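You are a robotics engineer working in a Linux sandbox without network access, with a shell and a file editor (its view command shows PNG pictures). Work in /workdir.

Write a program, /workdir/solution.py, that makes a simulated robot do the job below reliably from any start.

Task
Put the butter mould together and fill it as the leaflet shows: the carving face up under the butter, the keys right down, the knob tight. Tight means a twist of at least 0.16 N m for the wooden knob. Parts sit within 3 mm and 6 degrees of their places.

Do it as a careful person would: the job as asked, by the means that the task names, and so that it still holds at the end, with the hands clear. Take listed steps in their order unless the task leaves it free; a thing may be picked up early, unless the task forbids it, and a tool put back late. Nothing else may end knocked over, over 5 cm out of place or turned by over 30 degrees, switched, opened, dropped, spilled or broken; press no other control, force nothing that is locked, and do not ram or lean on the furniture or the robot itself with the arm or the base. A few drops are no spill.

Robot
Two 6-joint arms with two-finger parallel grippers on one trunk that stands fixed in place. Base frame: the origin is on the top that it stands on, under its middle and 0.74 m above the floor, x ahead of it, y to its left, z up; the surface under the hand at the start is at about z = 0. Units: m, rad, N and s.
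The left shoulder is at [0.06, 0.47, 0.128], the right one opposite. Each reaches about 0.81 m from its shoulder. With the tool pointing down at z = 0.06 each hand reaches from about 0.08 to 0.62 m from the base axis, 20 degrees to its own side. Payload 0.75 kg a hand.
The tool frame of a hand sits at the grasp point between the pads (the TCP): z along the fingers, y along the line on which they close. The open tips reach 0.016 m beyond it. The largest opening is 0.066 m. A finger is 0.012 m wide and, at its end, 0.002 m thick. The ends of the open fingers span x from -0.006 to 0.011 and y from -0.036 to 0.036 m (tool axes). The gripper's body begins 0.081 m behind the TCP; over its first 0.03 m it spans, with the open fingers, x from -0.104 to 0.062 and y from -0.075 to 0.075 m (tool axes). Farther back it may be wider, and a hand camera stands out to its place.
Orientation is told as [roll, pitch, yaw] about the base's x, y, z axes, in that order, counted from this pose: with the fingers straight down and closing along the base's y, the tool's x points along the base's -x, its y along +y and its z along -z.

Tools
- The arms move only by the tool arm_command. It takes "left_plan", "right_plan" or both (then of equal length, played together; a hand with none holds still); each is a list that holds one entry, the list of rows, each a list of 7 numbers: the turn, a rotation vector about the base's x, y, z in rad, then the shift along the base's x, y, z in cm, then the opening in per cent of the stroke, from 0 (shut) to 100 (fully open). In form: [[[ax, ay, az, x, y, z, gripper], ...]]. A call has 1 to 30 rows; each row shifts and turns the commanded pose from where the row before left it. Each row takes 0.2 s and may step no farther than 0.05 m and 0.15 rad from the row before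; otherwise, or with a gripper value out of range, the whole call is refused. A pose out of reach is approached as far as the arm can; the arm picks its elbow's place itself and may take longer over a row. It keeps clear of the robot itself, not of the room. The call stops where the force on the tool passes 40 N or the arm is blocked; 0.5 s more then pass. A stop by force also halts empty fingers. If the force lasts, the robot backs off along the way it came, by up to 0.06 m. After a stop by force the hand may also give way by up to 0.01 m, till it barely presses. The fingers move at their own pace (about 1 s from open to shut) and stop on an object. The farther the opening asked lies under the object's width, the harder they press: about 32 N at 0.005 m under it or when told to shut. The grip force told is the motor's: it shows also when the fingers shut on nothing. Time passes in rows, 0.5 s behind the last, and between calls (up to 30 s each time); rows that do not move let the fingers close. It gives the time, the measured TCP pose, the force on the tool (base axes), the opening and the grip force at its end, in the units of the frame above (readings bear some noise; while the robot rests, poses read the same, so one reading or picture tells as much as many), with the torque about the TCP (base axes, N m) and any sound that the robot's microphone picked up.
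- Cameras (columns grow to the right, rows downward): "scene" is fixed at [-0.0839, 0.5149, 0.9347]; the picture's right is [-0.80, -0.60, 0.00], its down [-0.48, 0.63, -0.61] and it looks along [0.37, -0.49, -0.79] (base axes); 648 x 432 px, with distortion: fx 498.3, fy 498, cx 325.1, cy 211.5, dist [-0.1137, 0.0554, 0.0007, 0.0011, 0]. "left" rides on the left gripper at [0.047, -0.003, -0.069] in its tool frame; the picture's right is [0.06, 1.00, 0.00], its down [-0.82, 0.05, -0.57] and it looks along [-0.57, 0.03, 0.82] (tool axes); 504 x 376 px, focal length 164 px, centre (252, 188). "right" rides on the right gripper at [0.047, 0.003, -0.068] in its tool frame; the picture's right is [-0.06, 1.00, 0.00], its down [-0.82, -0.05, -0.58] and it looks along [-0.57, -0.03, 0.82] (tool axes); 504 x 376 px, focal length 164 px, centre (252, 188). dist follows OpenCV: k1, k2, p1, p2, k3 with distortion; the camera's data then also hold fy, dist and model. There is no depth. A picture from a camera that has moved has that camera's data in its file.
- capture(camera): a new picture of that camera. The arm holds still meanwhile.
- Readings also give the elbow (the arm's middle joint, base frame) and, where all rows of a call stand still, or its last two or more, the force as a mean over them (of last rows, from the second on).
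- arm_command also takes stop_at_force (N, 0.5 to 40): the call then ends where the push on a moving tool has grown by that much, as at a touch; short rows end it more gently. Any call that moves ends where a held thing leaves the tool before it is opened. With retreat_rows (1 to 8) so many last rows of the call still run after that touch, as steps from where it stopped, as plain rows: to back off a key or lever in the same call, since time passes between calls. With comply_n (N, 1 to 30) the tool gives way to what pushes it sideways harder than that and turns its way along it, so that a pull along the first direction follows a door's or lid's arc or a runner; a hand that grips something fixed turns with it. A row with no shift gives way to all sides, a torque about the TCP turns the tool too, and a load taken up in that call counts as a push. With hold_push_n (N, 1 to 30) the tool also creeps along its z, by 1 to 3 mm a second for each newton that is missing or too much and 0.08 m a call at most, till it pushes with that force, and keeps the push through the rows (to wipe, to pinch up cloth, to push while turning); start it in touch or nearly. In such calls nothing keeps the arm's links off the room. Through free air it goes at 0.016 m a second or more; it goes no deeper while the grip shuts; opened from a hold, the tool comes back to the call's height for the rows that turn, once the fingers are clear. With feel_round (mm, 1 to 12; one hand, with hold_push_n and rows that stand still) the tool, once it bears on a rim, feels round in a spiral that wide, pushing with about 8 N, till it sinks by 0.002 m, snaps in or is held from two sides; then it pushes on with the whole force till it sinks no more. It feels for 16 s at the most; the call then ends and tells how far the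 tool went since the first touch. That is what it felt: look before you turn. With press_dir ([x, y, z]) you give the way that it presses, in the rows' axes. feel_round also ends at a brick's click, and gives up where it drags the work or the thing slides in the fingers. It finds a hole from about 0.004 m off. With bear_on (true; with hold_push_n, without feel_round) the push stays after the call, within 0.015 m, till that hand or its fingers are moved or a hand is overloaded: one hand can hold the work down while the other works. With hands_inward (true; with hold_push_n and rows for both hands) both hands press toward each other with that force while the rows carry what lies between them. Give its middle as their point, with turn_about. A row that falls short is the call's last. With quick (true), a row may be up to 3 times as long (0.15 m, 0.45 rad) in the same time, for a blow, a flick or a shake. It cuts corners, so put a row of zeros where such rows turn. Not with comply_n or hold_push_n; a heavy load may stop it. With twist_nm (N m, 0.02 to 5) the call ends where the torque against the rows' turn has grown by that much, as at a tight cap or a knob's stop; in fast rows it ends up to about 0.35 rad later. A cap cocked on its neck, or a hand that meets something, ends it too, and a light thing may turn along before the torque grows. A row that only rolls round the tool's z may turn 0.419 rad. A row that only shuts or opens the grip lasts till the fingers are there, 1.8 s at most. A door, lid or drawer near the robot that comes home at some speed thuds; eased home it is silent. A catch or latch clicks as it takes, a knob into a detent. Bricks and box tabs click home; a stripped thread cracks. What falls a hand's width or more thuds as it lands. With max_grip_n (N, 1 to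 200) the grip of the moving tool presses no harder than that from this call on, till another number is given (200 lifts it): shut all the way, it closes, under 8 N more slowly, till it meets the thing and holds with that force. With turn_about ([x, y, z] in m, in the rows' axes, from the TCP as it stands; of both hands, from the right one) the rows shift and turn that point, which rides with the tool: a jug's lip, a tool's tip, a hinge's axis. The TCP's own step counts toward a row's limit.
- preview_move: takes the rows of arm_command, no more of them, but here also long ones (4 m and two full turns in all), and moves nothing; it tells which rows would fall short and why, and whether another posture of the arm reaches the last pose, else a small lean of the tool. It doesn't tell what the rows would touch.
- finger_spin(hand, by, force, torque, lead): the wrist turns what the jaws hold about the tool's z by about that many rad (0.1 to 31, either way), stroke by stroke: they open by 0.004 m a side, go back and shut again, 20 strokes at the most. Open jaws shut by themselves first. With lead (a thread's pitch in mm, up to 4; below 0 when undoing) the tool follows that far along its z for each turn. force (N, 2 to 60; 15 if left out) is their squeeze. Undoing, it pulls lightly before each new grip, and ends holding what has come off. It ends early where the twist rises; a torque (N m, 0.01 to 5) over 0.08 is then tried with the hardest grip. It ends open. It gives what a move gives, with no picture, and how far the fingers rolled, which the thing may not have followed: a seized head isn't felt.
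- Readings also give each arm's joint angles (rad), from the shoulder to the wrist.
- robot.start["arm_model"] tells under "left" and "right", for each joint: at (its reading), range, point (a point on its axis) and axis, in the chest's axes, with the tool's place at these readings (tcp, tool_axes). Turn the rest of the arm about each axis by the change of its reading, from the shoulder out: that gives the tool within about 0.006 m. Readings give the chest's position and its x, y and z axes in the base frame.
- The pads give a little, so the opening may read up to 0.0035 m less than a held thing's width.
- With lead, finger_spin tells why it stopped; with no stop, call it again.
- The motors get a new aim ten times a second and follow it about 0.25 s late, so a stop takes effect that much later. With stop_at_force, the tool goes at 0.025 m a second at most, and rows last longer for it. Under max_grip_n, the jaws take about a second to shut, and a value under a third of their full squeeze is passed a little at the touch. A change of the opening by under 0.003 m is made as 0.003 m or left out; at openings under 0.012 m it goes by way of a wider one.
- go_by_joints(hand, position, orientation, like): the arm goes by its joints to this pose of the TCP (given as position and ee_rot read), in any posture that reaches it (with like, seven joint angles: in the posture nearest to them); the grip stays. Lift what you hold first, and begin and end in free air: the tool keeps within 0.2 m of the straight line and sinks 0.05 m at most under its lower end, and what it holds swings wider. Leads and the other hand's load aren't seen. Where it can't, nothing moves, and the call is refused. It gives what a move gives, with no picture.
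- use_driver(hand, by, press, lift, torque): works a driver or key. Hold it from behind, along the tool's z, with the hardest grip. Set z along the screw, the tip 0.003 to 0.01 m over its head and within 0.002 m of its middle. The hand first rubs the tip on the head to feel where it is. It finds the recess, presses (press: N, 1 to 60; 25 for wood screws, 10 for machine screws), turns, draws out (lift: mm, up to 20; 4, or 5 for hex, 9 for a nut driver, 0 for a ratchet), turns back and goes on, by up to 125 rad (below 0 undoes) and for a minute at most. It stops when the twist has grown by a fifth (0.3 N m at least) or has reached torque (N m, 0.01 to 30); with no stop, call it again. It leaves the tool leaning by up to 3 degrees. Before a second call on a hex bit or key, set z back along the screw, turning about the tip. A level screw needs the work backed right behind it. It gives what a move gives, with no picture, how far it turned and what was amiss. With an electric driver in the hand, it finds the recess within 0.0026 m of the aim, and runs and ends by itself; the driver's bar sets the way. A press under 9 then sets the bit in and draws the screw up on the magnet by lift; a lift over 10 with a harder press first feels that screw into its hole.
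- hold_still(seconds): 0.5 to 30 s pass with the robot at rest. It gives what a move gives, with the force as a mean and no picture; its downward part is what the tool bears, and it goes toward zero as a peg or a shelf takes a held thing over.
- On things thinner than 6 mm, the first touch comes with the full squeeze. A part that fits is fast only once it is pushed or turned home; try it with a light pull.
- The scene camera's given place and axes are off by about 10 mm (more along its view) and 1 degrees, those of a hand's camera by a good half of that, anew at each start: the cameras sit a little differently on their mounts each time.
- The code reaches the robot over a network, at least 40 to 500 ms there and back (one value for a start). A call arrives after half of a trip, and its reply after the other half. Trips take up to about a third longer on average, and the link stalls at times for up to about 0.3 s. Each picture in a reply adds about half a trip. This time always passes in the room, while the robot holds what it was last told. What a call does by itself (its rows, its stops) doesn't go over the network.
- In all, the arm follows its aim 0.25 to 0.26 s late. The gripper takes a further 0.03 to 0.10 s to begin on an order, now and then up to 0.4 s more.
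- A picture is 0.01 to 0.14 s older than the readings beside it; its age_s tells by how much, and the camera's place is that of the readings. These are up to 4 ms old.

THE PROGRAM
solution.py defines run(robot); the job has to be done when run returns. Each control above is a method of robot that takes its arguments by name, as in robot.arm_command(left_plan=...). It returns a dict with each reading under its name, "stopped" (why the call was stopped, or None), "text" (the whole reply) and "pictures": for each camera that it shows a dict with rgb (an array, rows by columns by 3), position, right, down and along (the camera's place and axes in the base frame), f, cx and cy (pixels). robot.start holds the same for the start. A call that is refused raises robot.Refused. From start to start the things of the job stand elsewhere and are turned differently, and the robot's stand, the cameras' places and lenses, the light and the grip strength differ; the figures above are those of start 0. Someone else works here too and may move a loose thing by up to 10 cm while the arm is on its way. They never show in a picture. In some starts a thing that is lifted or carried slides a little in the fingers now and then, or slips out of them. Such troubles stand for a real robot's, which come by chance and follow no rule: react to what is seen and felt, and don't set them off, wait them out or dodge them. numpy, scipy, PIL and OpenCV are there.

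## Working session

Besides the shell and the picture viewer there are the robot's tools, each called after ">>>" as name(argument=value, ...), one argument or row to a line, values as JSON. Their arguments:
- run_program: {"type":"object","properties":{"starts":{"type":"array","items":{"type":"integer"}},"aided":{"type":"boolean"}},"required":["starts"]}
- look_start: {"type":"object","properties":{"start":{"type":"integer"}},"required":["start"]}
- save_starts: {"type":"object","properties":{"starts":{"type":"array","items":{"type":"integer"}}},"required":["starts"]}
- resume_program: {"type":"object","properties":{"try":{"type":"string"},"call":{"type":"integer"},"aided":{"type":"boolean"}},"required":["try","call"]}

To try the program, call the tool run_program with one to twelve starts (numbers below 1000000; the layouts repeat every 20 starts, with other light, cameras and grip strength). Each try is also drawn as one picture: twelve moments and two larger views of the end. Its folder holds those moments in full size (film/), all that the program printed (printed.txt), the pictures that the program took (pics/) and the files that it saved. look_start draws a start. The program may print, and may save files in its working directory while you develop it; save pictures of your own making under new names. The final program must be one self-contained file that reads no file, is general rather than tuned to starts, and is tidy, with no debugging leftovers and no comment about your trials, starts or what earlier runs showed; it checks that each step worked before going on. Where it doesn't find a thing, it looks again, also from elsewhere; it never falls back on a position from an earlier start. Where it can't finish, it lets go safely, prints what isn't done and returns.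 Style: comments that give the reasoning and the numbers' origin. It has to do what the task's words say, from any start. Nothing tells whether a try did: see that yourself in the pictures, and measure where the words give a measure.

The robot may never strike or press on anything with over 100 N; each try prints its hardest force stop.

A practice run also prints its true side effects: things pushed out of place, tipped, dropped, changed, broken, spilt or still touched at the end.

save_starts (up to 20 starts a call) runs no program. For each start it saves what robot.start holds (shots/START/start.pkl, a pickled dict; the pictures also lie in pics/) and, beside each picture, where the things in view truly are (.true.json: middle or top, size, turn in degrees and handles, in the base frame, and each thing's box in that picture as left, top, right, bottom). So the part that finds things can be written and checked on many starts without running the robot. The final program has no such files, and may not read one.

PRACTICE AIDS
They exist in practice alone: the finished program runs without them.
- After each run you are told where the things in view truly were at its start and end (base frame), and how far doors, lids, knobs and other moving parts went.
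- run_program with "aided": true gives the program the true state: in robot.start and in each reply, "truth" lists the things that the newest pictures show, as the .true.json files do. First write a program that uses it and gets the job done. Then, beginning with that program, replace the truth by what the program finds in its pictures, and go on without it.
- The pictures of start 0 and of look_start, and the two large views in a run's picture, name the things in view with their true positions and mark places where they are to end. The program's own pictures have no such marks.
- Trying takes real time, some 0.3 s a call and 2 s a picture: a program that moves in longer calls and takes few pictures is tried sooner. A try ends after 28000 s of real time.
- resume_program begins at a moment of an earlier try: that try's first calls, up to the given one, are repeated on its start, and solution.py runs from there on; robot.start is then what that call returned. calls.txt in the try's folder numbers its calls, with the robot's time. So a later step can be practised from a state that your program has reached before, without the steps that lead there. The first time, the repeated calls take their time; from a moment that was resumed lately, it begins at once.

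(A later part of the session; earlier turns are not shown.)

>>> run_program(
  starts=[139,140,141,143,149,150,151,154],
  aided=true,
)

```text
start 139: the program ran to its end; ended at 1582 s after 866 calls; force stops 0; side effects: none; picture: runs/055_start139/film.png
truly, at the start (base frame, m): mould plinth middle [0.335, -0.085, 0.011], turned -90.0 degrees; end board middle [0.302, 0.15, 0.045], turned -90.0 degrees; side board middle [0.262, 0.28, 0.041], turned -90.0 degrees; end board middle [0.297, 0.376, 0.045], turned -175.0 degrees; side board middle [0.347, 0.28, 0.041], turned -90.0 degrees; walnut key middle [0.25, -0.255, 0.046], turned -90.0 degrees; walnut key middle [0.25, -0.315, 0.046], turned -90.0 degrees; walnut key middle [0.25, -0.375, 0.046], turned -90.0 degrees; walnut key middle [0.25, -0.435, 0.046], turned -90.0 degrees; carved block middle [0.505, 0.196, 0.016], turned 136.0 degrees; butter block middle [0.365, -0.295, 0.029], turned -90.0 degrees; presser plate middle [0.508, -0.456, 0.032], turned -131.0 degrees; wooden knob middle [0.472, -0.36, 0.027], turned -90.0 degrees; mould board middle [0.362, 0.21, 0.011], turned -90.0 degrees; butter board middle [0.362, -0.38, 0.016], turned -90.0 degrees; butter mould leaflet middle [0.635, -0.085, 0.133], turned -90.0 degrees
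truly, at the end (base frame, m): mould plinth middle [0.335, -0.08, 0.011], turned -90.0 degrees; end board middle [0.335, -0.021, 0.049], turned -90.0 degrees; side board middle [0.37, -0.08, 0.053], turned -90.0 degrees; end board middle [0.335, -0.139, 0.049], turned 90.0 degrees; side board middle [0.301, -0.08, 0.053], turned -90.0 degrees; walnut key middle [0.385, -0.021, 0.066], turned -91.0 degrees; walnut key middle [0.285, -0.021, 0.066], turned 90.0 degrees; walnut key middle [0.385, -0.139, 0.066], turned -90.0 degrees; walnut key middle [0.285, -0.139, 0.066], turned 90.0 degrees; carved block middle [0.335, -0.08, 0.028], turned 90.0 degrees; butter block middle [0.334, -0.08, 0.053], turned -89.0 degrees; presser plate middle [0.334, -0.079, 0.094], turned -90.0 degrees; wooden knob middle [0.334, -0.079, 0.121], turned -150.0 degrees; butter board middle [0.362, -0.38, 0.016], turned -90.0 degrees; mould board middle [0.362, 0.21, 0.011], turned -90.0 degrees
The mould is together and filled, and the knob is tight.
0:survey@0 1:end@43 2:search@92 3:end@100 4:end@140 5:carved@230 6:side@258 7:side@322 8:key@422 9:key@463 10:key@505 11:key@546 12:butter@588 13:presser@623 14:knob@658 15:end@865 t 1582 cpu 136

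start 140: the program ran to its end; ended at 1319 s after 717 calls; force stops 0; side effects: none; picture: runs/055_start140/film.png
truly, at the start (base frame, m): mould plinth middle [0.335, -0.085, 0.011], turned -90.0 degrees; end board middle [0.302, 0.15, 0.045], turned -90.0 degrees; side board middle [0.262, 0.28, 0.041], turned -90.0 degrees; end board middle [0.157, 0.078, 0.035], turned -81.0 degrees; side board middle [0.347, 0.28, 0.041], turned -90.0 degrees; walnut key middle [0.25, -0.255, 0.046], turned -90.0 degrees; walnut key middle [0.25, -0.315, 0.046], turned -90.0 degrees; walnut key middle [0.25, -0.375, 0.046], turned -90.0 degrees; walnut key middle [0.25, -0.435, 0.046], turned -90.0 degrees; carved block middle [0.497, 0.34, 0.016], turned -54.0 degrees; butter block middle [0.365, -0.295, 0.029], turned -90.0 degrees; presser plate middle [0.462, -0.497, 0.032], turned -163.0 degrees; wooden knob middle [0.472, -0.36, 0.027], turned -90.0 degrees; mould board middle [0.362, 0.21, 0.011], turned -90.0 degrees; butter board middle [0.362, -0.38, 0.016], turned -90.0 degrees; butter mould leaflet middle [0.638, -0.063, 0.133], turned -90.0 degrees
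truly, at the end (base frame, m): mould plinth middle [0.335, -0.085, 0.011], turned -90.0 degrees; end board middle [0.335, -0.143, 0.049], turned -90.0 degrees; side board middle [0.37, -0.084, 0.053], turned -91.0 degrees; end board middle [0.336, -0.025, 0.049], turned 89.0 degrees; side board middle [0.3, -0.083, 0.053], turned -90.0 degrees; walnut key middle [0.387, -0.025, 0.066], turned -91.0 degrees; walnut key middle [0.285, -0.024, 0.066], turned 89.0 degrees; walnut key middle [0.386, -0.143, 0.066], turned -90.0 degrees; walnut key middle [0.284, -0.142, 0.066], turned 90.0 degrees; carved block middle [0.336, -0.084, 0.028], turned 90.0 degrees; butter block middle [0.335, -0.084, 0.053], turned -92.0 degrees; presser plate middle [0.335, -0.083, 0.094], turned 88.0 degrees; wooden knob middle [0.335, -0.083, 0.121], turned -152.0 degrees; butter board middle [0.362, -0.38, 0.016], turned -90.0 degrees; mould board middle [0.362, 0.21, 0.011], turned -90.0 degrees
Trouble: the left arm was stopped in row 8 (left hand): the held thing left the tool; the commanded pose is now the measured one.
The mould is together and filled, and the knob is tight.
0:survey@0 1:end@43 ! 2:search@57 3:end@65 4:end@98 5:carved@131 6:side@161 7:side@225 8:key@280 9:key@321 10:key@363 11:key@404 12:butter@462 13:presser@497 14:knob@532 15:end@716 t 1319 cpu 121

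start 141: the program ran to its end; ended at 1480 s after 808 calls; force stops 0; side effects: none; picture: runs/055_start141/film.png
truly, at the start (base frame, m): mould plinth middle [0.335, 0.015, 0.011], turned -90.0 degrees; end board middle [0.302, 0.25, 0.045], turned -90.0 degrees; side board middle [0.262, 0.38, 0.041], turned -90.0 degrees; end board middle [0.302, 0.18, 0.045], turned -90.0 degrees; side board middle [0.347, 0.38, 0.041], turned -90.0 degrees; walnut key middle [0.25, -0.155, 0.046], turned -90.0 degrees; walnut key middle [0.25, -0.215, 0.046], turned -90.0 degrees; walnut key middle [0.25, -0.275, 0.046], turned -90.0 degrees; walnut key middle [0.25, -0.335, 0.046], turned -90.0 degrees; carved block middle [0.453, 0.277, 0.016], turned 24.0 degrees; butter block middle [0.365, -0.195, 0.029], turned -90.0 degrees; presser plate middle [0.334, -0.331, 0.032], turned -70.0 degrees; wooden knob middle [0.472, -0.26, 0.027], turned -90.0 degrees; mould board middle [0.362, 0.31, 0.011], turned -90.0 degrees; butter board middle [0.362, -0.28, 0.016], turned -90.0 degrees; butter mould leaflet middle [0.636, 0.022, 0.133], turned -90.0 degrees
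truly, at the end (base frame, m): mould plinth middle [0.335, 0.016, 0.011], turned -90.0 degrees; end board middle [0.334, -0.043, 0.049], turned -90.0 degrees; side board middle [0.37, 0.016, 0.053], turned -91.0 degrees; end board middle [0.335, 0.075, 0.049], turned -91.0 degrees; side board middle [0.301, 0.016, 0.053], turned -91.0 degrees; walnut key middle [0.386, 0.074, 0.066], turned -91.0 degrees; walnut key middle [0.285, 0.075, 0.066], turned 89.0 degrees; walnut key middle [0.385, -0.043, 0.066], turned -91.0 degrees; walnut key middle [0.284, -0.042, 0.066], turned 89.0 degrees; presser plate middle [0.336, 0.016, 0.094], turned -92.0 degrees; wooden knob middle [0.336, 0.016, 0.121], turned -119.0 degrees; mould board middle [0.362, 0.31, 0.011], turned -90.0 degrees; butter board middle [0.362, -0.28, 0.016], turned -90.0 degrees
The mould is together and filled, and the knob is tight.
0:survey@0 1:end@43 2:search@91 3:end@98 4:end@131 5:carved@203 6:side@232 7:side@305 8:key@369 9:key@411 10:key@453 11:key@494 12:butter@536 13:presser@583 14:knob@615 15:end@807 t 1480 cpu 144

start 143: the program ran to its end; ended at 1532 s after 728 calls; force stops 0; side effects: none; picture: runs/055_start143/film.png
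truly, at the start (base frame, m): mould plinth middle [0.335, 0.015, 0.011], turned -90.0 degrees; end board middle [0.302, 0.25, 0.045], turned -90.0 degrees; side board middle [0.262, 0.38, 0.041], turned -90.0 degrees; end board middle [0.218, 0.166, 0.045], turned -91.0 degrees; side board middle [0.347, 0.38, 0.041], turned -90.0 degrees; walnut key middle [0.251, -0.155, 0.046], turned -90.0 degrees; walnut key middle [0.25, -0.215, 0.046], turned -90.0 degrees; walnut key middle [0.25, -0.275, 0.046], turned -90.0 degrees; walnut key middle [0.25, -0.335, 0.046], turned -90.0 degrees; carved block middle [0.488, 0.328, 0.016], turned 37.0 degrees; butter block middle [0.463, -0.162, 0.029], turned 114.0 degrees; presser plate middle [0.389, -0.431, 0.032], turned -168.0 degrees; wooden knob middle [0.472, -0.26, 0.027], turned -90.0 degrees; butter board middle [0.362, -0.28, 0.016], turned -90.0 degrees; mould board middle [0.362, 0.31, 0.011], turned -90.0 degrees; butter mould leaflet middle [0.635, 0.015, 0.133], turned -90.0 degrees
truly, at the end (base frame, m): mould plinth middle [0.325, 0.01, 0.011], turned -89.0 degrees; end board middle [0.326, -0.049, 0.049], turned -89.0 degrees; side board middle [0.294, 0.375, 0.024], turned -93.0 degrees; end board middle [0.323, 0.07, 0.049], turned -89.0 degrees; side board middle [0.346, 0.382, 0.041], turned -90.0 degrees; walnut key middle [0.251, -0.155, 0.046], turned -90.0 degrees; walnut key middle [0.25, -0.215, 0.046], turned -90.0 degrees; walnut key middle [0.25, -0.275, 0.046], turned -90.0 degrees; walnut key middle [0.25, -0.335, 0.046], turned -90.0 degrees; carved block middle [0.324, 0.011, 0.028], turned 92.0 degrees; butter block middle [0.463, -0.162, 0.029], turned 114.0 degrees; presser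 plate middle [0.389, -0.431, 0.032], turned -168.0 degrees; wooden knob middle [0.472, -0.26, 0.027], turned -90.0 degrees; mould board middle [0.361, 0.312, 0.011], turned -90.0 degrees; butter board middle [0.362, -0.28, 0.016], turned -90.0 degrees
Trouble: the end board is not to be seen in the mould.
Trouble: the side board does not go in.
Trouble: the side board does not go in.
Trouble: the side board does not go in.
Trouble: the side board does not go in.
Trouble: the side board does not go in.
Not done: side board, side board, key, key, key, key, butter, presser, knob.
0:survey@0 1:end@43 2:search@94 3:end@102 4:end@135 ! 5:search@175 6:review@182 7:end@184 8:carved@218 9:side@252 ! 10:review@343 11:side@346 ! 12:review@429 13:side@432 ! 14:review@514 15:side@517 ! 16:review@614 17:side@617 ! t 1532 cpu 113

start 149: the program ran to its end; ended at 1784 s after 888 calls; force stops 0; side effects: none; picture: runs/055_start149/film.png
truly, at the start (base frame, m): mould plinth middle [0.335, -0.085, 0.011], turned -90.0 degrees; end board middle [0.302, 0.15, 0.045], turned -90.0 degrees; side board middle [0.262, 0.28, 0.041], turned -90.0 degrees; end board middle [0.22, 0.358, 0.045], turned 173.0 degrees; side board middle [0.347, 0.28, 0.041], turned -90.0 degrees; walnut key middle [0.251, -0.255, 0.046], turned -90.0 degrees; walnut key middle [0.25, -0.315, 0.046], turned -90.0 degrees; walnut key middle [0.25, -0.375, 0.046], turned -90.0 degrees; walnut key middle [0.25, -0.435, 0.046], turned -90.0 degrees; carved block middle [0.455, 0.205, 0.016], turned -96.0 degrees; butter block middle [0.464, -0.269, 0.029], turned 92.0 degrees; presser plate middle [0.328, -0.543, 0.032], turned -115.0 degrees; wooden knob middle [0.386, -0.362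, 0.027], turned 60.0 degrees; mould board middle [0.362, 0.21, 0.011], turned -90.0 degrees; butter board middle [0.362, -0.38, 0.016], turned -90.0 degrees; butter mould leaflet middle [0.635, -0.085, 0.133], turned -90.0 degrees
truly, at the end (base frame, m): mould plinth middle [0.335, -0.085, 0.011], turned -90.0 degrees; end board middle [0.336, -0.026, 0.049], turned -91.0 degrees; side board middle [0.37, -0.086, 0.053], turned -91.0 degrees; end board middle [0.335, -0.144, 0.049], turned 89.0 degrees; side board middle [0.301, -0.085, 0.053], turned -91.0 degrees; walnut key middle [0.386, -0.026, 0.066], turned -91.0 degrees; walnut key middle [0.286, -0.025, 0.066], turned 89.0 degrees; walnut key middle [0.385, -0.144, 0.066], turned -91.0 degrees; walnut key middle [0.284, -0.144, 0.066], turned 89.0 degrees; carved block middle [0.335, -0.084, 0.028], turned -90.0 degrees; butter block middle [0.335, -0.084, 0.053], turned 89.0 degrees; presser plate middle [0.336, -0.084, 0.094], turned -92.0 degrees; wooden knob middle [0.336, -0.084, 0.12], turned -96.0 degrees; butter board middle [0.362, -0.38, 0.016], turned -90.0 degrees; mould board middle [0.362, 0.21, 0.011], turned -90.0 degrees
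The mould is together and filled, and the knob is tight.
0:survey@0 1:end@43 2:search@93 3:end@102 4:end@174 5:carved@254 6:side@282 7:side@356 8:key@414 9:key@455 10:key@497 11:key@538 12:butter@580 13:presser@632 14:knob@667 15:end@887 t 1784 cpu 141

start 150: the program ran to its end; ended at 1527 s after 837 calls; force stops 0; side effects: none; picture: runs/055_start150/film.png
truly, at the start (base frame, m): mould plinth middle [0.335, 0.015, 0.011], turned -90.0 degrees; end board middle [0.302, 0.25, 0.045], turned -90.0 degrees; side board middle [0.262, 0.38, 0.041], turned -90.0 degrees; end board middle [0.158, 0.163, 0.035], turned -95.0 degrees; side board middle [0.347, 0.38, 0.041], turned -90.0 degrees; walnut key middle [0.251, -0.155, 0.046], turned -90.0 degrees; walnut key middle [0.25, -0.215, 0.046], turned -90.0 degrees; walnut key middle [0.25, -0.275, 0.046], turned -90.0 degrees; walnut key middle [0.25, -0.335, 0.046], turned -90.0 degrees; carved block middle [0.464, 0.271, 0.016], turned 88.0 degrees; butter block middle [0.383, -0.176, 0.029], turned -4.0 degrees; presser plate middle [0.386, -0.377, 0.032], turned 14.0 degrees; wooden knob middle [0.472, -0.26, 0.027], turned -90.0 degrees; mould board middle [0.362, 0.31, 0.011], turned -90.0 degrees; butter board middle [0.362, -0.28, 0.016], turned -90.0 degrees; butter mould leaflet middle [0.635, 0.015, 0.133], turned -90.0 degrees
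truly, at the end (base frame, m): mould plinth middle [0.335, 0.015, 0.011], turned -90.0 degrees; end board middle [0.334, -0.044, 0.049], turned -91.0 degrees; side board middle [0.37, 0.015, 0.053], turned -91.0 degrees; end board middle [0.336, 0.074, 0.049], turned 89.0 degrees; side board middle [0.3, 0.016, 0.053], turned -91.0 degrees; walnut key middle [0.386, 0.074, 0.066], turned -91.0 degrees; walnut key middle [0.285, 0.074, 0.066], turned 89.0 degrees; walnut key middle [0.385, -0.044, 0.066], turned -91.0 degrees; walnut key middle [0.284, -0.043, 0.066], turned 89.0 degrees; presser plate middle [0.335, 0.015, 0.094], turned 88.0 degrees; wooden knob middle [0.335, 0.015, 0.121], turned -78.0 degrees; mould board middle [0.362, 0.31, 0.011], turned -90.0 degrees; butter board middle [0.362, -0.28, 0.016], turned -90.0 degrees
Trouble: the left arm was stopped in row 8 (left hand): the held thing left the tool; the commanded pose is now the measured one.
The mould is together and filled, and the knob is tight.
0:survey@0 1:end@43 ! 2:search@57 3:end@65 4:end@106 5:carved@219 6:side@247 7:side@329 8:key@384 9:key@426 10:key@468 11:key@509 12:butter@551 13:presser@598 14:knob@638 15:end@836 t 1526 cpu 141

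start 151: the program ran to its end; ended at 1742 s after 836 calls; force stops 0; side effects: none; picture: runs/055_start151/film.png
truly, at the start (base frame, m): mould plinth middle [0.335, 0.065, 0.011], turned -90.0 degrees; end board middle [0.302, 0.3, 0.045], turned -90.0 degrees; side board middle [0.262, 0.43, 0.041], turned -90.0 degrees; end board middle [0.283, 0.239, 0.045], turned -95.0 degrees; side board middle [0.347, 0.43, 0.041], turned -90.0 degrees; walnut key middle [0.251, -0.105, 0.046], turned -90.0 degrees; walnut key middle [0.25, -0.165, 0.046], turned -90.0 degrees; walnut key middle [0.25, -0.225, 0.046], turned -90.0 degrees; walnut key middle [0.25, -0.285, 0.046], turned -90.0 degrees; carved block middle [0.468, 0.296, 0.016], turned 112.0 degrees; butter block middle [0.466, -0.123, 0.029], turned 59.0 degrees; presser plate middle [0.453, -0.348, 0.032], turned 13.0 degrees; wooden knob middle [0.472, -0.21, 0.027], turned -90.0 degrees; butter board middle [0.362, -0.23, 0.016], turned -90.0 degrees; mould board middle [0.362, 0.36, 0.011], turned -90.0 degrees; butter mould leaflet middle [0.635, 0.065, 0.133], turned -90.0 degrees
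truly, at the end (base frame, m): mould plinth middle [0.335, 0.065, 0.011], turned -90.0 degrees; end board middle [0.335, 0.005, 0.049], turned -90.0 degrees; side board middle [0.37, 0.064, 0.053], turned -91.0 degrees; end board middle [0.336, 0.124, 0.049], turned 90.0 degrees; side board middle [0.301, 0.064, 0.053], turned -91.0 degrees; walnut key middle [0.385, 0.006, 0.066], turned -90.0 degrees; walnut key middle [0.284, 0.005, 0.066], turned 89.0 degrees; walnut key middle [0.386, 0.123, 0.066], turned -91.0 degrees; walnut key middle [0.285, 0.124, 0.066], turned 90.0 degrees; presser plate middle [0.335, 0.064, 0.094], turned 88.0 degrees; wooden knob middle [0.335, 0.064, 0.121], turned 108.0 degrees; mould board middle [0.362, 0.36, 0.011], turned -90.0 degrees; butter board middle [0.362, -0.23, 0.016], turned -90.0 degrees
Trouble: the left arm cannot reach [0.13 0.38 0.14].
Trouble: the left arm cannot reach [ 0.33 -0.01  0.06].
Trouble: the fingers have not closed well on the end board.
The mould is together and filled, and the knob is tight.
0:survey@0 1:end@43 ! 2:end@83 ! 3:end@99 4:end@131 ! 5:search@141 6:review@148 7:end@150 8:carved@232 9:side@260 10:side@318 11:key@373 12:key@414 13:key@457 14:key@498 15:butter@540 16:presser@575 17:knob@609 18:end@835 t 1742 cpu 139

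start 154: the program ran to its end; ended at 1677 s after 903 calls; force stops 0; side effects: none; picture: runs/055_start154/film.png
truly, at the start (base frame, m): mould plinth middle [0.335, -0.085, 0.011], turned -90.0 degrees; end board middle [0.302, 0.15, 0.045], turned -90.0 degrees; side board middle [0.262, 0.28, 0.041], turned -90.0 degrees; end board middle [0.213, 0.063, 0.045], turned -86.0 degrees; side board middle [0.347, 0.28, 0.041], turned -90.0 degrees; walnut key middle [0.251, -0.255, 0.046], turned -90.0 degrees; walnut key middle [0.25, -0.315, 0.046], turned -90.0 degrees; walnut key middle [0.25, -0.375, 0.046], turned -90.0 degrees; walnut key middle [0.25, -0.435, 0.046], turned -90.0 degrees; carved block middle [0.452, 0.179, 0.016], turned -149.0 degrees; butter block middle [0.386, -0.299, 0.029], turned 28.0 degrees; presser plate middle [0.467, -0.463, 0.032], turned -109.0 degrees; wooden knob middle [0.472, -0.36, 0.027], turned -90.0 degrees; butter board middle [0.362, -0.38, 0.016], turned -90.0 degrees; mould board middle [0.362, 0.21, 0.011], turned -90.0 degrees; butter mould leaflet middle [0.635, -0.085, 0.133], turned -90.0 degrees
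truly, at the end (base frame, m): mould plinth middle [0.334, -0.086, 0.011], turned -89.0 degrees; end board middle [0.335, -0.145, 0.049], turned -90.0 degrees; side board middle [0.369, -0.087, 0.053], turned -90.0 degrees; end board middle [0.334, -0.027, 0.049], turned -90.0 degrees; side board middle [0.3, -0.087, 0.053], turned -90.0 degrees; walnut key middle [0.385, -0.027, 0.066], turned -90.0 degrees; walnut key middle [0.284, -0.027, 0.066], turned 90.0 degrees; walnut key middle [0.385, -0.145, 0.066], turned -90.0 degrees; walnut key middle [0.284, -0.145, 0.066], turned 89.0 degrees; carved block middle [0.335, -0.086, 0.028], turned -90.0 degrees; butter block middle [0.334, -0.086, 0.053], turned -89.0 degrees; presser plate middle [0.334, -0.087, 0.094], turned -91.0 degrees; wooden knob middle [0.334, -0.087, 0.121], turned -145.0 degrees; butter board middle [0.362, -0.38, 0.016], turned -90.0 degrees; mould board middle [0.362, 0.21, 0.011], turned -90.0 degrees
Trouble: there is no way to take the end board.
Trouble: the right arm was stopped in row 6 (right hand): the held thing left the tool; the commanded pose is now the measured one.
The mould is together and filled, and the knob is tight.
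0:survey@0 1:end@43 2:search@94 3:end@101 4:end@134 ! 5:search@185 6:review@194 7:end@196 8:carved@253 9:side@282 10:side@390 11:key@454 12:key@496 13:key@538 14:key@579 15:butter@621 16:presser@657 ! 17:search@670 18:review@677 19:presser@679 20:knob@713 21:end@902 t 1677 cpu 153
```

```bash
cd /workdir; for d in runs/055_*; do echo $d; grep -h "REJ\|thread\|LAID" $d/log.txt | cut -c1-120 | sed "s/\[('.*//" | python3 -c "
import sys,re
for l in sys.stdin: print('  ',re.sub(r'(\d\.\d)\d+',r'\1',l.strip().split('] ',1)[1]),end=';')
print()"; done
```

```text
runs/055_start139
   LAID 0.1 0.2 0 -68.6;   REJ in [ 0.0 -0.1  5.7] knob 6.5 presser 0.2;   REJ back [-1.2 -0.2  9.4 ] knob 9.5 presser 0.2;   REJ up [-2.3 -1.5 13.5] knob 14.5 presser 0.2;   thread False [-2.3 -1.5 13.5];   REJ in [-0.4  0.2  7.  ] knob 7.5 presser 0.2;   REJ back [-0.2 -0.7  9.6] knob 10.5 presser 0.2;   REJ up [-1.3 -2.3 13.5] knob 14.5 presser 0.2;   thread False [-1.3 -2.3 13.5];   thread False [-1.5 -1.1 10.2];   thread True [-0.5 -0.7  6.5];
runs/055_start140
   REJ in [-0.7  1.0  7.4] knob 6.5 presser 0.2;   REJ back [ 0.3  0.4 10.9] knob 10.5 presser 0.2;   REJ up [ 0.6  1.4 17.3] knob 17.5 presser 0.2;   thread False [ 0.6  1.4 17.3];   REJ in [-0.1  1.0  6.6] knob 6.5 presser 0.2;   REJ back [-0.2  0.3   7.5] knob 7.5 presser 0.2;   REJ up [-0.4  0.6 13.1] knob 13.5 presser 0.2;   thread False [-0.4  0.6 13.1];   thread True [-0.7  1.1  6.2];
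runs/055_start141
   LAID 0.4 0.3 0.0 76.3;   REJ in [ 0.4 -0.5  5.2] knob 6.5 presser 0.2;   REJ back [ 0.5 -1.5   9.7] knob 10.5 presser 0.2;   REJ up [ 1.2 -1.8 17.3] knob 17.5 presser 0.2;   thread False [ 1.2 -1.8 17.3];   REJ in [ 0.9 -1.0  5.0] knob 6.5 presser 0.2;   REJ back [ 0.6 -1.4  9.3] knob 9.5 presser 0.2;   REJ up [ 1.8 -2.3 15.2] knob 15.5 presser 0.2;   thread False [ 1.8 -2.3 15.2];   thread True [ 0.8 -1.1  4.8];
runs/055_start143
   LAID 0.2 0.0 0 -126.9;
runs/055_start149
   LAID 0.1 0.0 0 94.7;   REJ in [-0.1   0.0  5.9] knob 6.5 presser 0.2;   REJ back [-1.2  -0.6  8.4] knob 8.5 presser 0.2;   REJ up [-2.2 -1.6 10.3] knob 10.5 presser 0.2;   thread False [-2.2 -1.6 10.3];   REJ in [ 1.4 -2.2  8.4] knob 9.5 presser -2.7;   REJ back [-4.0  2.8  9.3 ] knob 10.5 presser -1.7;   REJ up [-4.2  0.8 11.3] knob 11.5 presser 0.2;   thread False [-4.2  0.8 11.3];   thread True [0.6 0.4 5.7];
runs/055_start150
   REJ in [ 0.3  -0.4  5.0] knob 6.5 presser 0.2;   REJ back [ 1.2 -1.9  8.7] knob 8.5 presser 1.2;   REJ up [ 1.0 -3.1 14.4] knob 14.5 presser 0.2;   thread False [ 1.0 -3.1 14.4];   REJ in [ 1.2 -1.    5.4 ] knob 6.5 presser 0.2;   REJ back [ 0.7 -2.1 14.6] knob 14.5 presser 0.2;   REJ up [ 1.1 -4.1 20.8] knob 20.5 presser 0.2;   thread False [ 1.1 -4.1 20.8];   thread True [ 0.4 -0.3  5.9];
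runs/055_start151
   REJ in [ 0.0 -0.2  5.6] knob 6.5 presser 0.2;   REJ back [-1.1  1.2  8.8] knob 9.5 presser 0.2;   REJ up [-1.6  1.8 13.3] knob 13.5 presser 0.2;   thread False [-1.6  1.8 13.3];   REJ in [0.3 0.0 5.5] knob 6.5 presser 0.2;   REJ back [-1.0  0.2  9.5] knob 9.5 presser 0.2;   REJ up [-0.7  0.2 15.6] knob 15.5 presser 0.2;   thread False [-0.7  0.2 15.6];   thread True [ 0.1 -0.1  4.7 ];
runs/055_start154
   LAID 0.1 -0.0 0 162.0;   REJ in [ 0.1 -0.0  6.5] knob 7.5 presser 1.2;   REJ back [ 0.2 -0.1 11.6] knob 12.5 presser 0.2;   REJ up [ 0.2 -0.1 16.9] knob 17.5 presser 0.2;   thread False [ 0.2 -0.1 16.9];   REJ in [0.2  0.6 6.2] knob 6.5 presser 0.2;   REJ back [-0.4  0.2 10.4] knob 11.5 presser 0.2;   REJ up [-0.9 -0.7  14.0] knob 14.5 presser 0.2;   thread False [-0.9 -0.7  14.0];   thread True [-0.3 -0.2  6.4];
```

```bash
cd /workdir; python3 dev/lk.py 055_start143 4,5,7 0:90 looks load en | cut -c1-210
```

```text
135 ===== 4 end board
135 plan left end board 5.4 3.1 z [0 -0.7 -0.7] x [0 -0.7 0.7]
138 look#48 0.81 | end board 0.67 at [-105.6 13 -7.2] [-89.7 -44.3 39.1]
140 look#49 0.78 | end board 0.63 at [-105.7 13.2 -6.8] [-89 -45.1 39.9]
142 grip 0 -> 55.1 32.9
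144 true end [193 50 44] 39 90;
144 wide end board 0.39 to 0.48 at [-2.9 2.2 -5.9 3.4 4.7 0]
144 look#50 0.75 | load 0.45 at [-107 10.5 28.1] [-89.6 -45.4 41.1] tips [0.2 -0.2 56.9] [-46.1 -0.9 -0.1]
147 true end [337 73 154] 89 166;
147 look#51 0.80 | load 0.43 at [5.9 54.8 89.3] [-4.9 -5.8 -0.1] tips [0.2 -0.3 56.9] [-46.1 -0.9 -0.1] | mould 0.83 at [0.2 -0.1 0] | now [6.2 54.8 89.3] [-4.9 -5.7 -0.1] | en [-0.1 -0.1 0 0.5 -0.3 0]
149 true end [334 74 92] 90 173;
149 look#52 0.80 | load 0.38 at [-2.1 59.2 26.6] [0.3 0.4 0.1] tips [0.2 -0.4 56.9] [-46.1 -0.9 -0.1] | mould 0.83 at [0 -0.4 0.1] | now [-2.2 59.3 26.8] [0.3 0.5 0.1] | en [-0.1 -0.5 0.1 0.1 -0.2 0]
151 true end [335 73 74] 90 173;
151 look#53 0.81 | load 0.44 at [0.1 58.7 9.4] [0.2 0.1 0.2] tips [0.2 -0.4 56.9] [-46.1 -0.9 -0.1] | mould 0.83 at [-0.1 -0.6 0.1] | now [0 58.7 9.5] [0.2 0.1 0.2] | en [-0.2 -0.8 0.2 0 -0.1 0.1]
159 true end [334 72 61] 90 173;
159 look#54 0.80 | load 0.39 at [-1.1 57.7 -3.8] [0.1 -0.2 -0.1] tips [0.2 -0.4 56.9] [-46.1 -0.9 -0.1] | mould 0.82 at [-0.2 -0.4 0] | now [-1.2 57.5 -3.8] [0.1 -0.2 -0.1] | en [-0.1 -1 0.1 0.1 -0.1 0.1]
159 entered [-0.7 -0.3 0]
162 true end [335 72 56] 90 172;
162 look#55 0.79 | load 0.43 at [-0.2 57.1 -8.3] [-0.3 -0.1 0] tips [0.2 -0.4 56.9] [-46.1 -0.9 -0.1] | mould 0.83 at [-0.2 -0.4 0.1] | now [-0.1 57 -8.3] [-0.3 -0.1 0] | en [0 -0.8 0.2 0.3 -0.1 0.2]
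163 relax l [0.4 0.6 -0.4]
164 grip 65 -> 65 0.1
166 true end [336 108 31] -92 90;
166 look#56 0.58 | mould 0.55 at [0 0 0] | en [-0.1 -0.9 0.1 0.5 -0.1 0] | en [-0.6 0.1 0 0 -1.1 -0.2]
168 look#57 0.64 | mould 0.63 at [0.7 -0.4 -0.2] | en [-0.2 -0.1 -0.1 0.3 -0.2 0.2] | en [0 0.7 0 -2.1 0.4 -1.2]
170 look#58 0.65 | mould 0.54 at [0.8 0.5 -0.1] | en [-0.2 -0.3 0.1 0.2 -0.1 0.1] | en [0.1 0.4 0 -2.4 0.6 -0.8]
173 look#59 0.75 | mould 0.72 at [0.3 -1.2 -0.1] | en [-0.2 0.1 0 -0.6 0.1 0] | en [0.2 0.6 0 -2.2 -0.1 1.2]
173 wide end board -41.42 to 41.99 at [-1.9 -2.5 14.2 -9.7 3.8 -0.8]
173 TROUBLE the end board is not to be seen in the mould
174 grip 75 -> 65 0.2
175 ===== 5 search
177 look#60 0.73
179 look#61 0.78
182 look#62 0.75
182 locate end board True 0.72 at [-4.3 51.4 8] [-87.8 4.6 -5.5] 3
184 ===== 7 end board
184 plan left end board 5 3.1 z [0 -0.7 -0.7] x [0 -0.7 0.7]
188 look#64 0.78 | end board 0.68 at [-3.9 50.4 7.5] [-87.2 3.9 -4.9]
190 look#65 0.81 | end board 0.62 at [-4.2 49.8 7.2] [-87.1 4.5 -5]
192 grip 0 -> 55 32.6
194 true end [336 108 65] 141 90;
194 wide end board 0.51 to 0.52 at [0 0.2 -14.2 15.9 -2 0]
194 look#66 0.66 | load 0.51 at [-4.8 48.8 40.6] [-87 4.7 -5] tips [0 -0.5 55.8] [-45.2 0.1 -0.1]
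197 true end [337 74 156] -90 174;
197 look#67 0.77 | load 0.56 at [5.4 54.4 91.2] [-5.3 -5.8 -0.1] tips [0 -0.5 55.8] [-45.2 0.1 -0.1] | mould 0.73 at [0.2 -0.1 -0.1] | now [5.7 54.2 91.2] [-5.3 -5.8 -0.1] | en [-0.1 -0.2 0 0.3 -0.1 0]
199 true end [334 75 93] -90 177;
199 look#68 0.80 | load 0.54 at [-1.5 60.4 27.5] [0.2 0.1 -0.1] tips [0 -0.6 55.8] [-45.2 0 -0.1] | mould 0.84 at [0.2 -0.4 -0.1] | now [-1.6 60.4 27.7] [0.2 0.1 -0.1] | en [-0.1 -0.6 0 0.1 -0.2 0.1]
201 true end [336 74 74] -90 177;
201 look#69 0.81 | load 0.54 at [0.7 59.3 8.4] [0.1 -0.1 0.2] tips [0 -0.6 55.7] [-45.2 0 -0.1] | mould 0.82 at [-0.1 -0.5 0.1] | now [0.9 59.3 8.5] [0.2 -0.1 0.1] | en [-0.1 -0.8 0.1 0.1 -0.1 0.1]
209 true end [334 73 60] -90 177;
209 look#70 0.78 | load 0.54 at [-1.1 58.2 -5.6] [0.2 -0.1 -0.2] tips [0 -0.6 55.7] [-45.2 0 -0.1] | mould 0.81 at [0 -0.3 0] | now [-1.2 58.1 -5.4] [0.3 -0.1 -0.1] | en [-0.1 -0.9 0.1 0.2 -0.1 0.1]
209 entered [-0.3 -0.4 0]
212 true end [335 73 55] -90 177;
212 look#71 0.76 | load 0.52 at [-0.6 57.4 -10.4] [-0.1 0 0.1] tips [0 -0.6 55.7] [-45.2 0 -0.1] | mould 0.81 at [0 -0.2 0.1] | now [-0.6 57.4 -10.4] [-0.1 0 0] | en [0 -0.8 0.1 0.5 -0.1 0.2]
213 relax l [0.3 0.3 -0.2]
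214 grip 65 -> 65 0
216 true end [335 74 49] -90 180;
216 look#72 0.76 | mould 0.75 at [0.1 -0.1 0] | en [-0.1 -0.8 0.1 0.3 -0.1 0] | en [-0.3 -0.3 0 -0.2 0 0.2]
218 look#73 0.73 | mould 0.79 at [0.8 -0.4 -0.1] | en [-0.2 -0.1 -0.1 0.2 0 0.2] | en [0.2 -0.5 -0.1 -0.6 -0.8 2.5]
218 wide end board 190.70 to 182.17 at [1.6 -2 0.3 -1.5 -1.4 -1.2]
218 confirmed end board 0.63 at n 449
```

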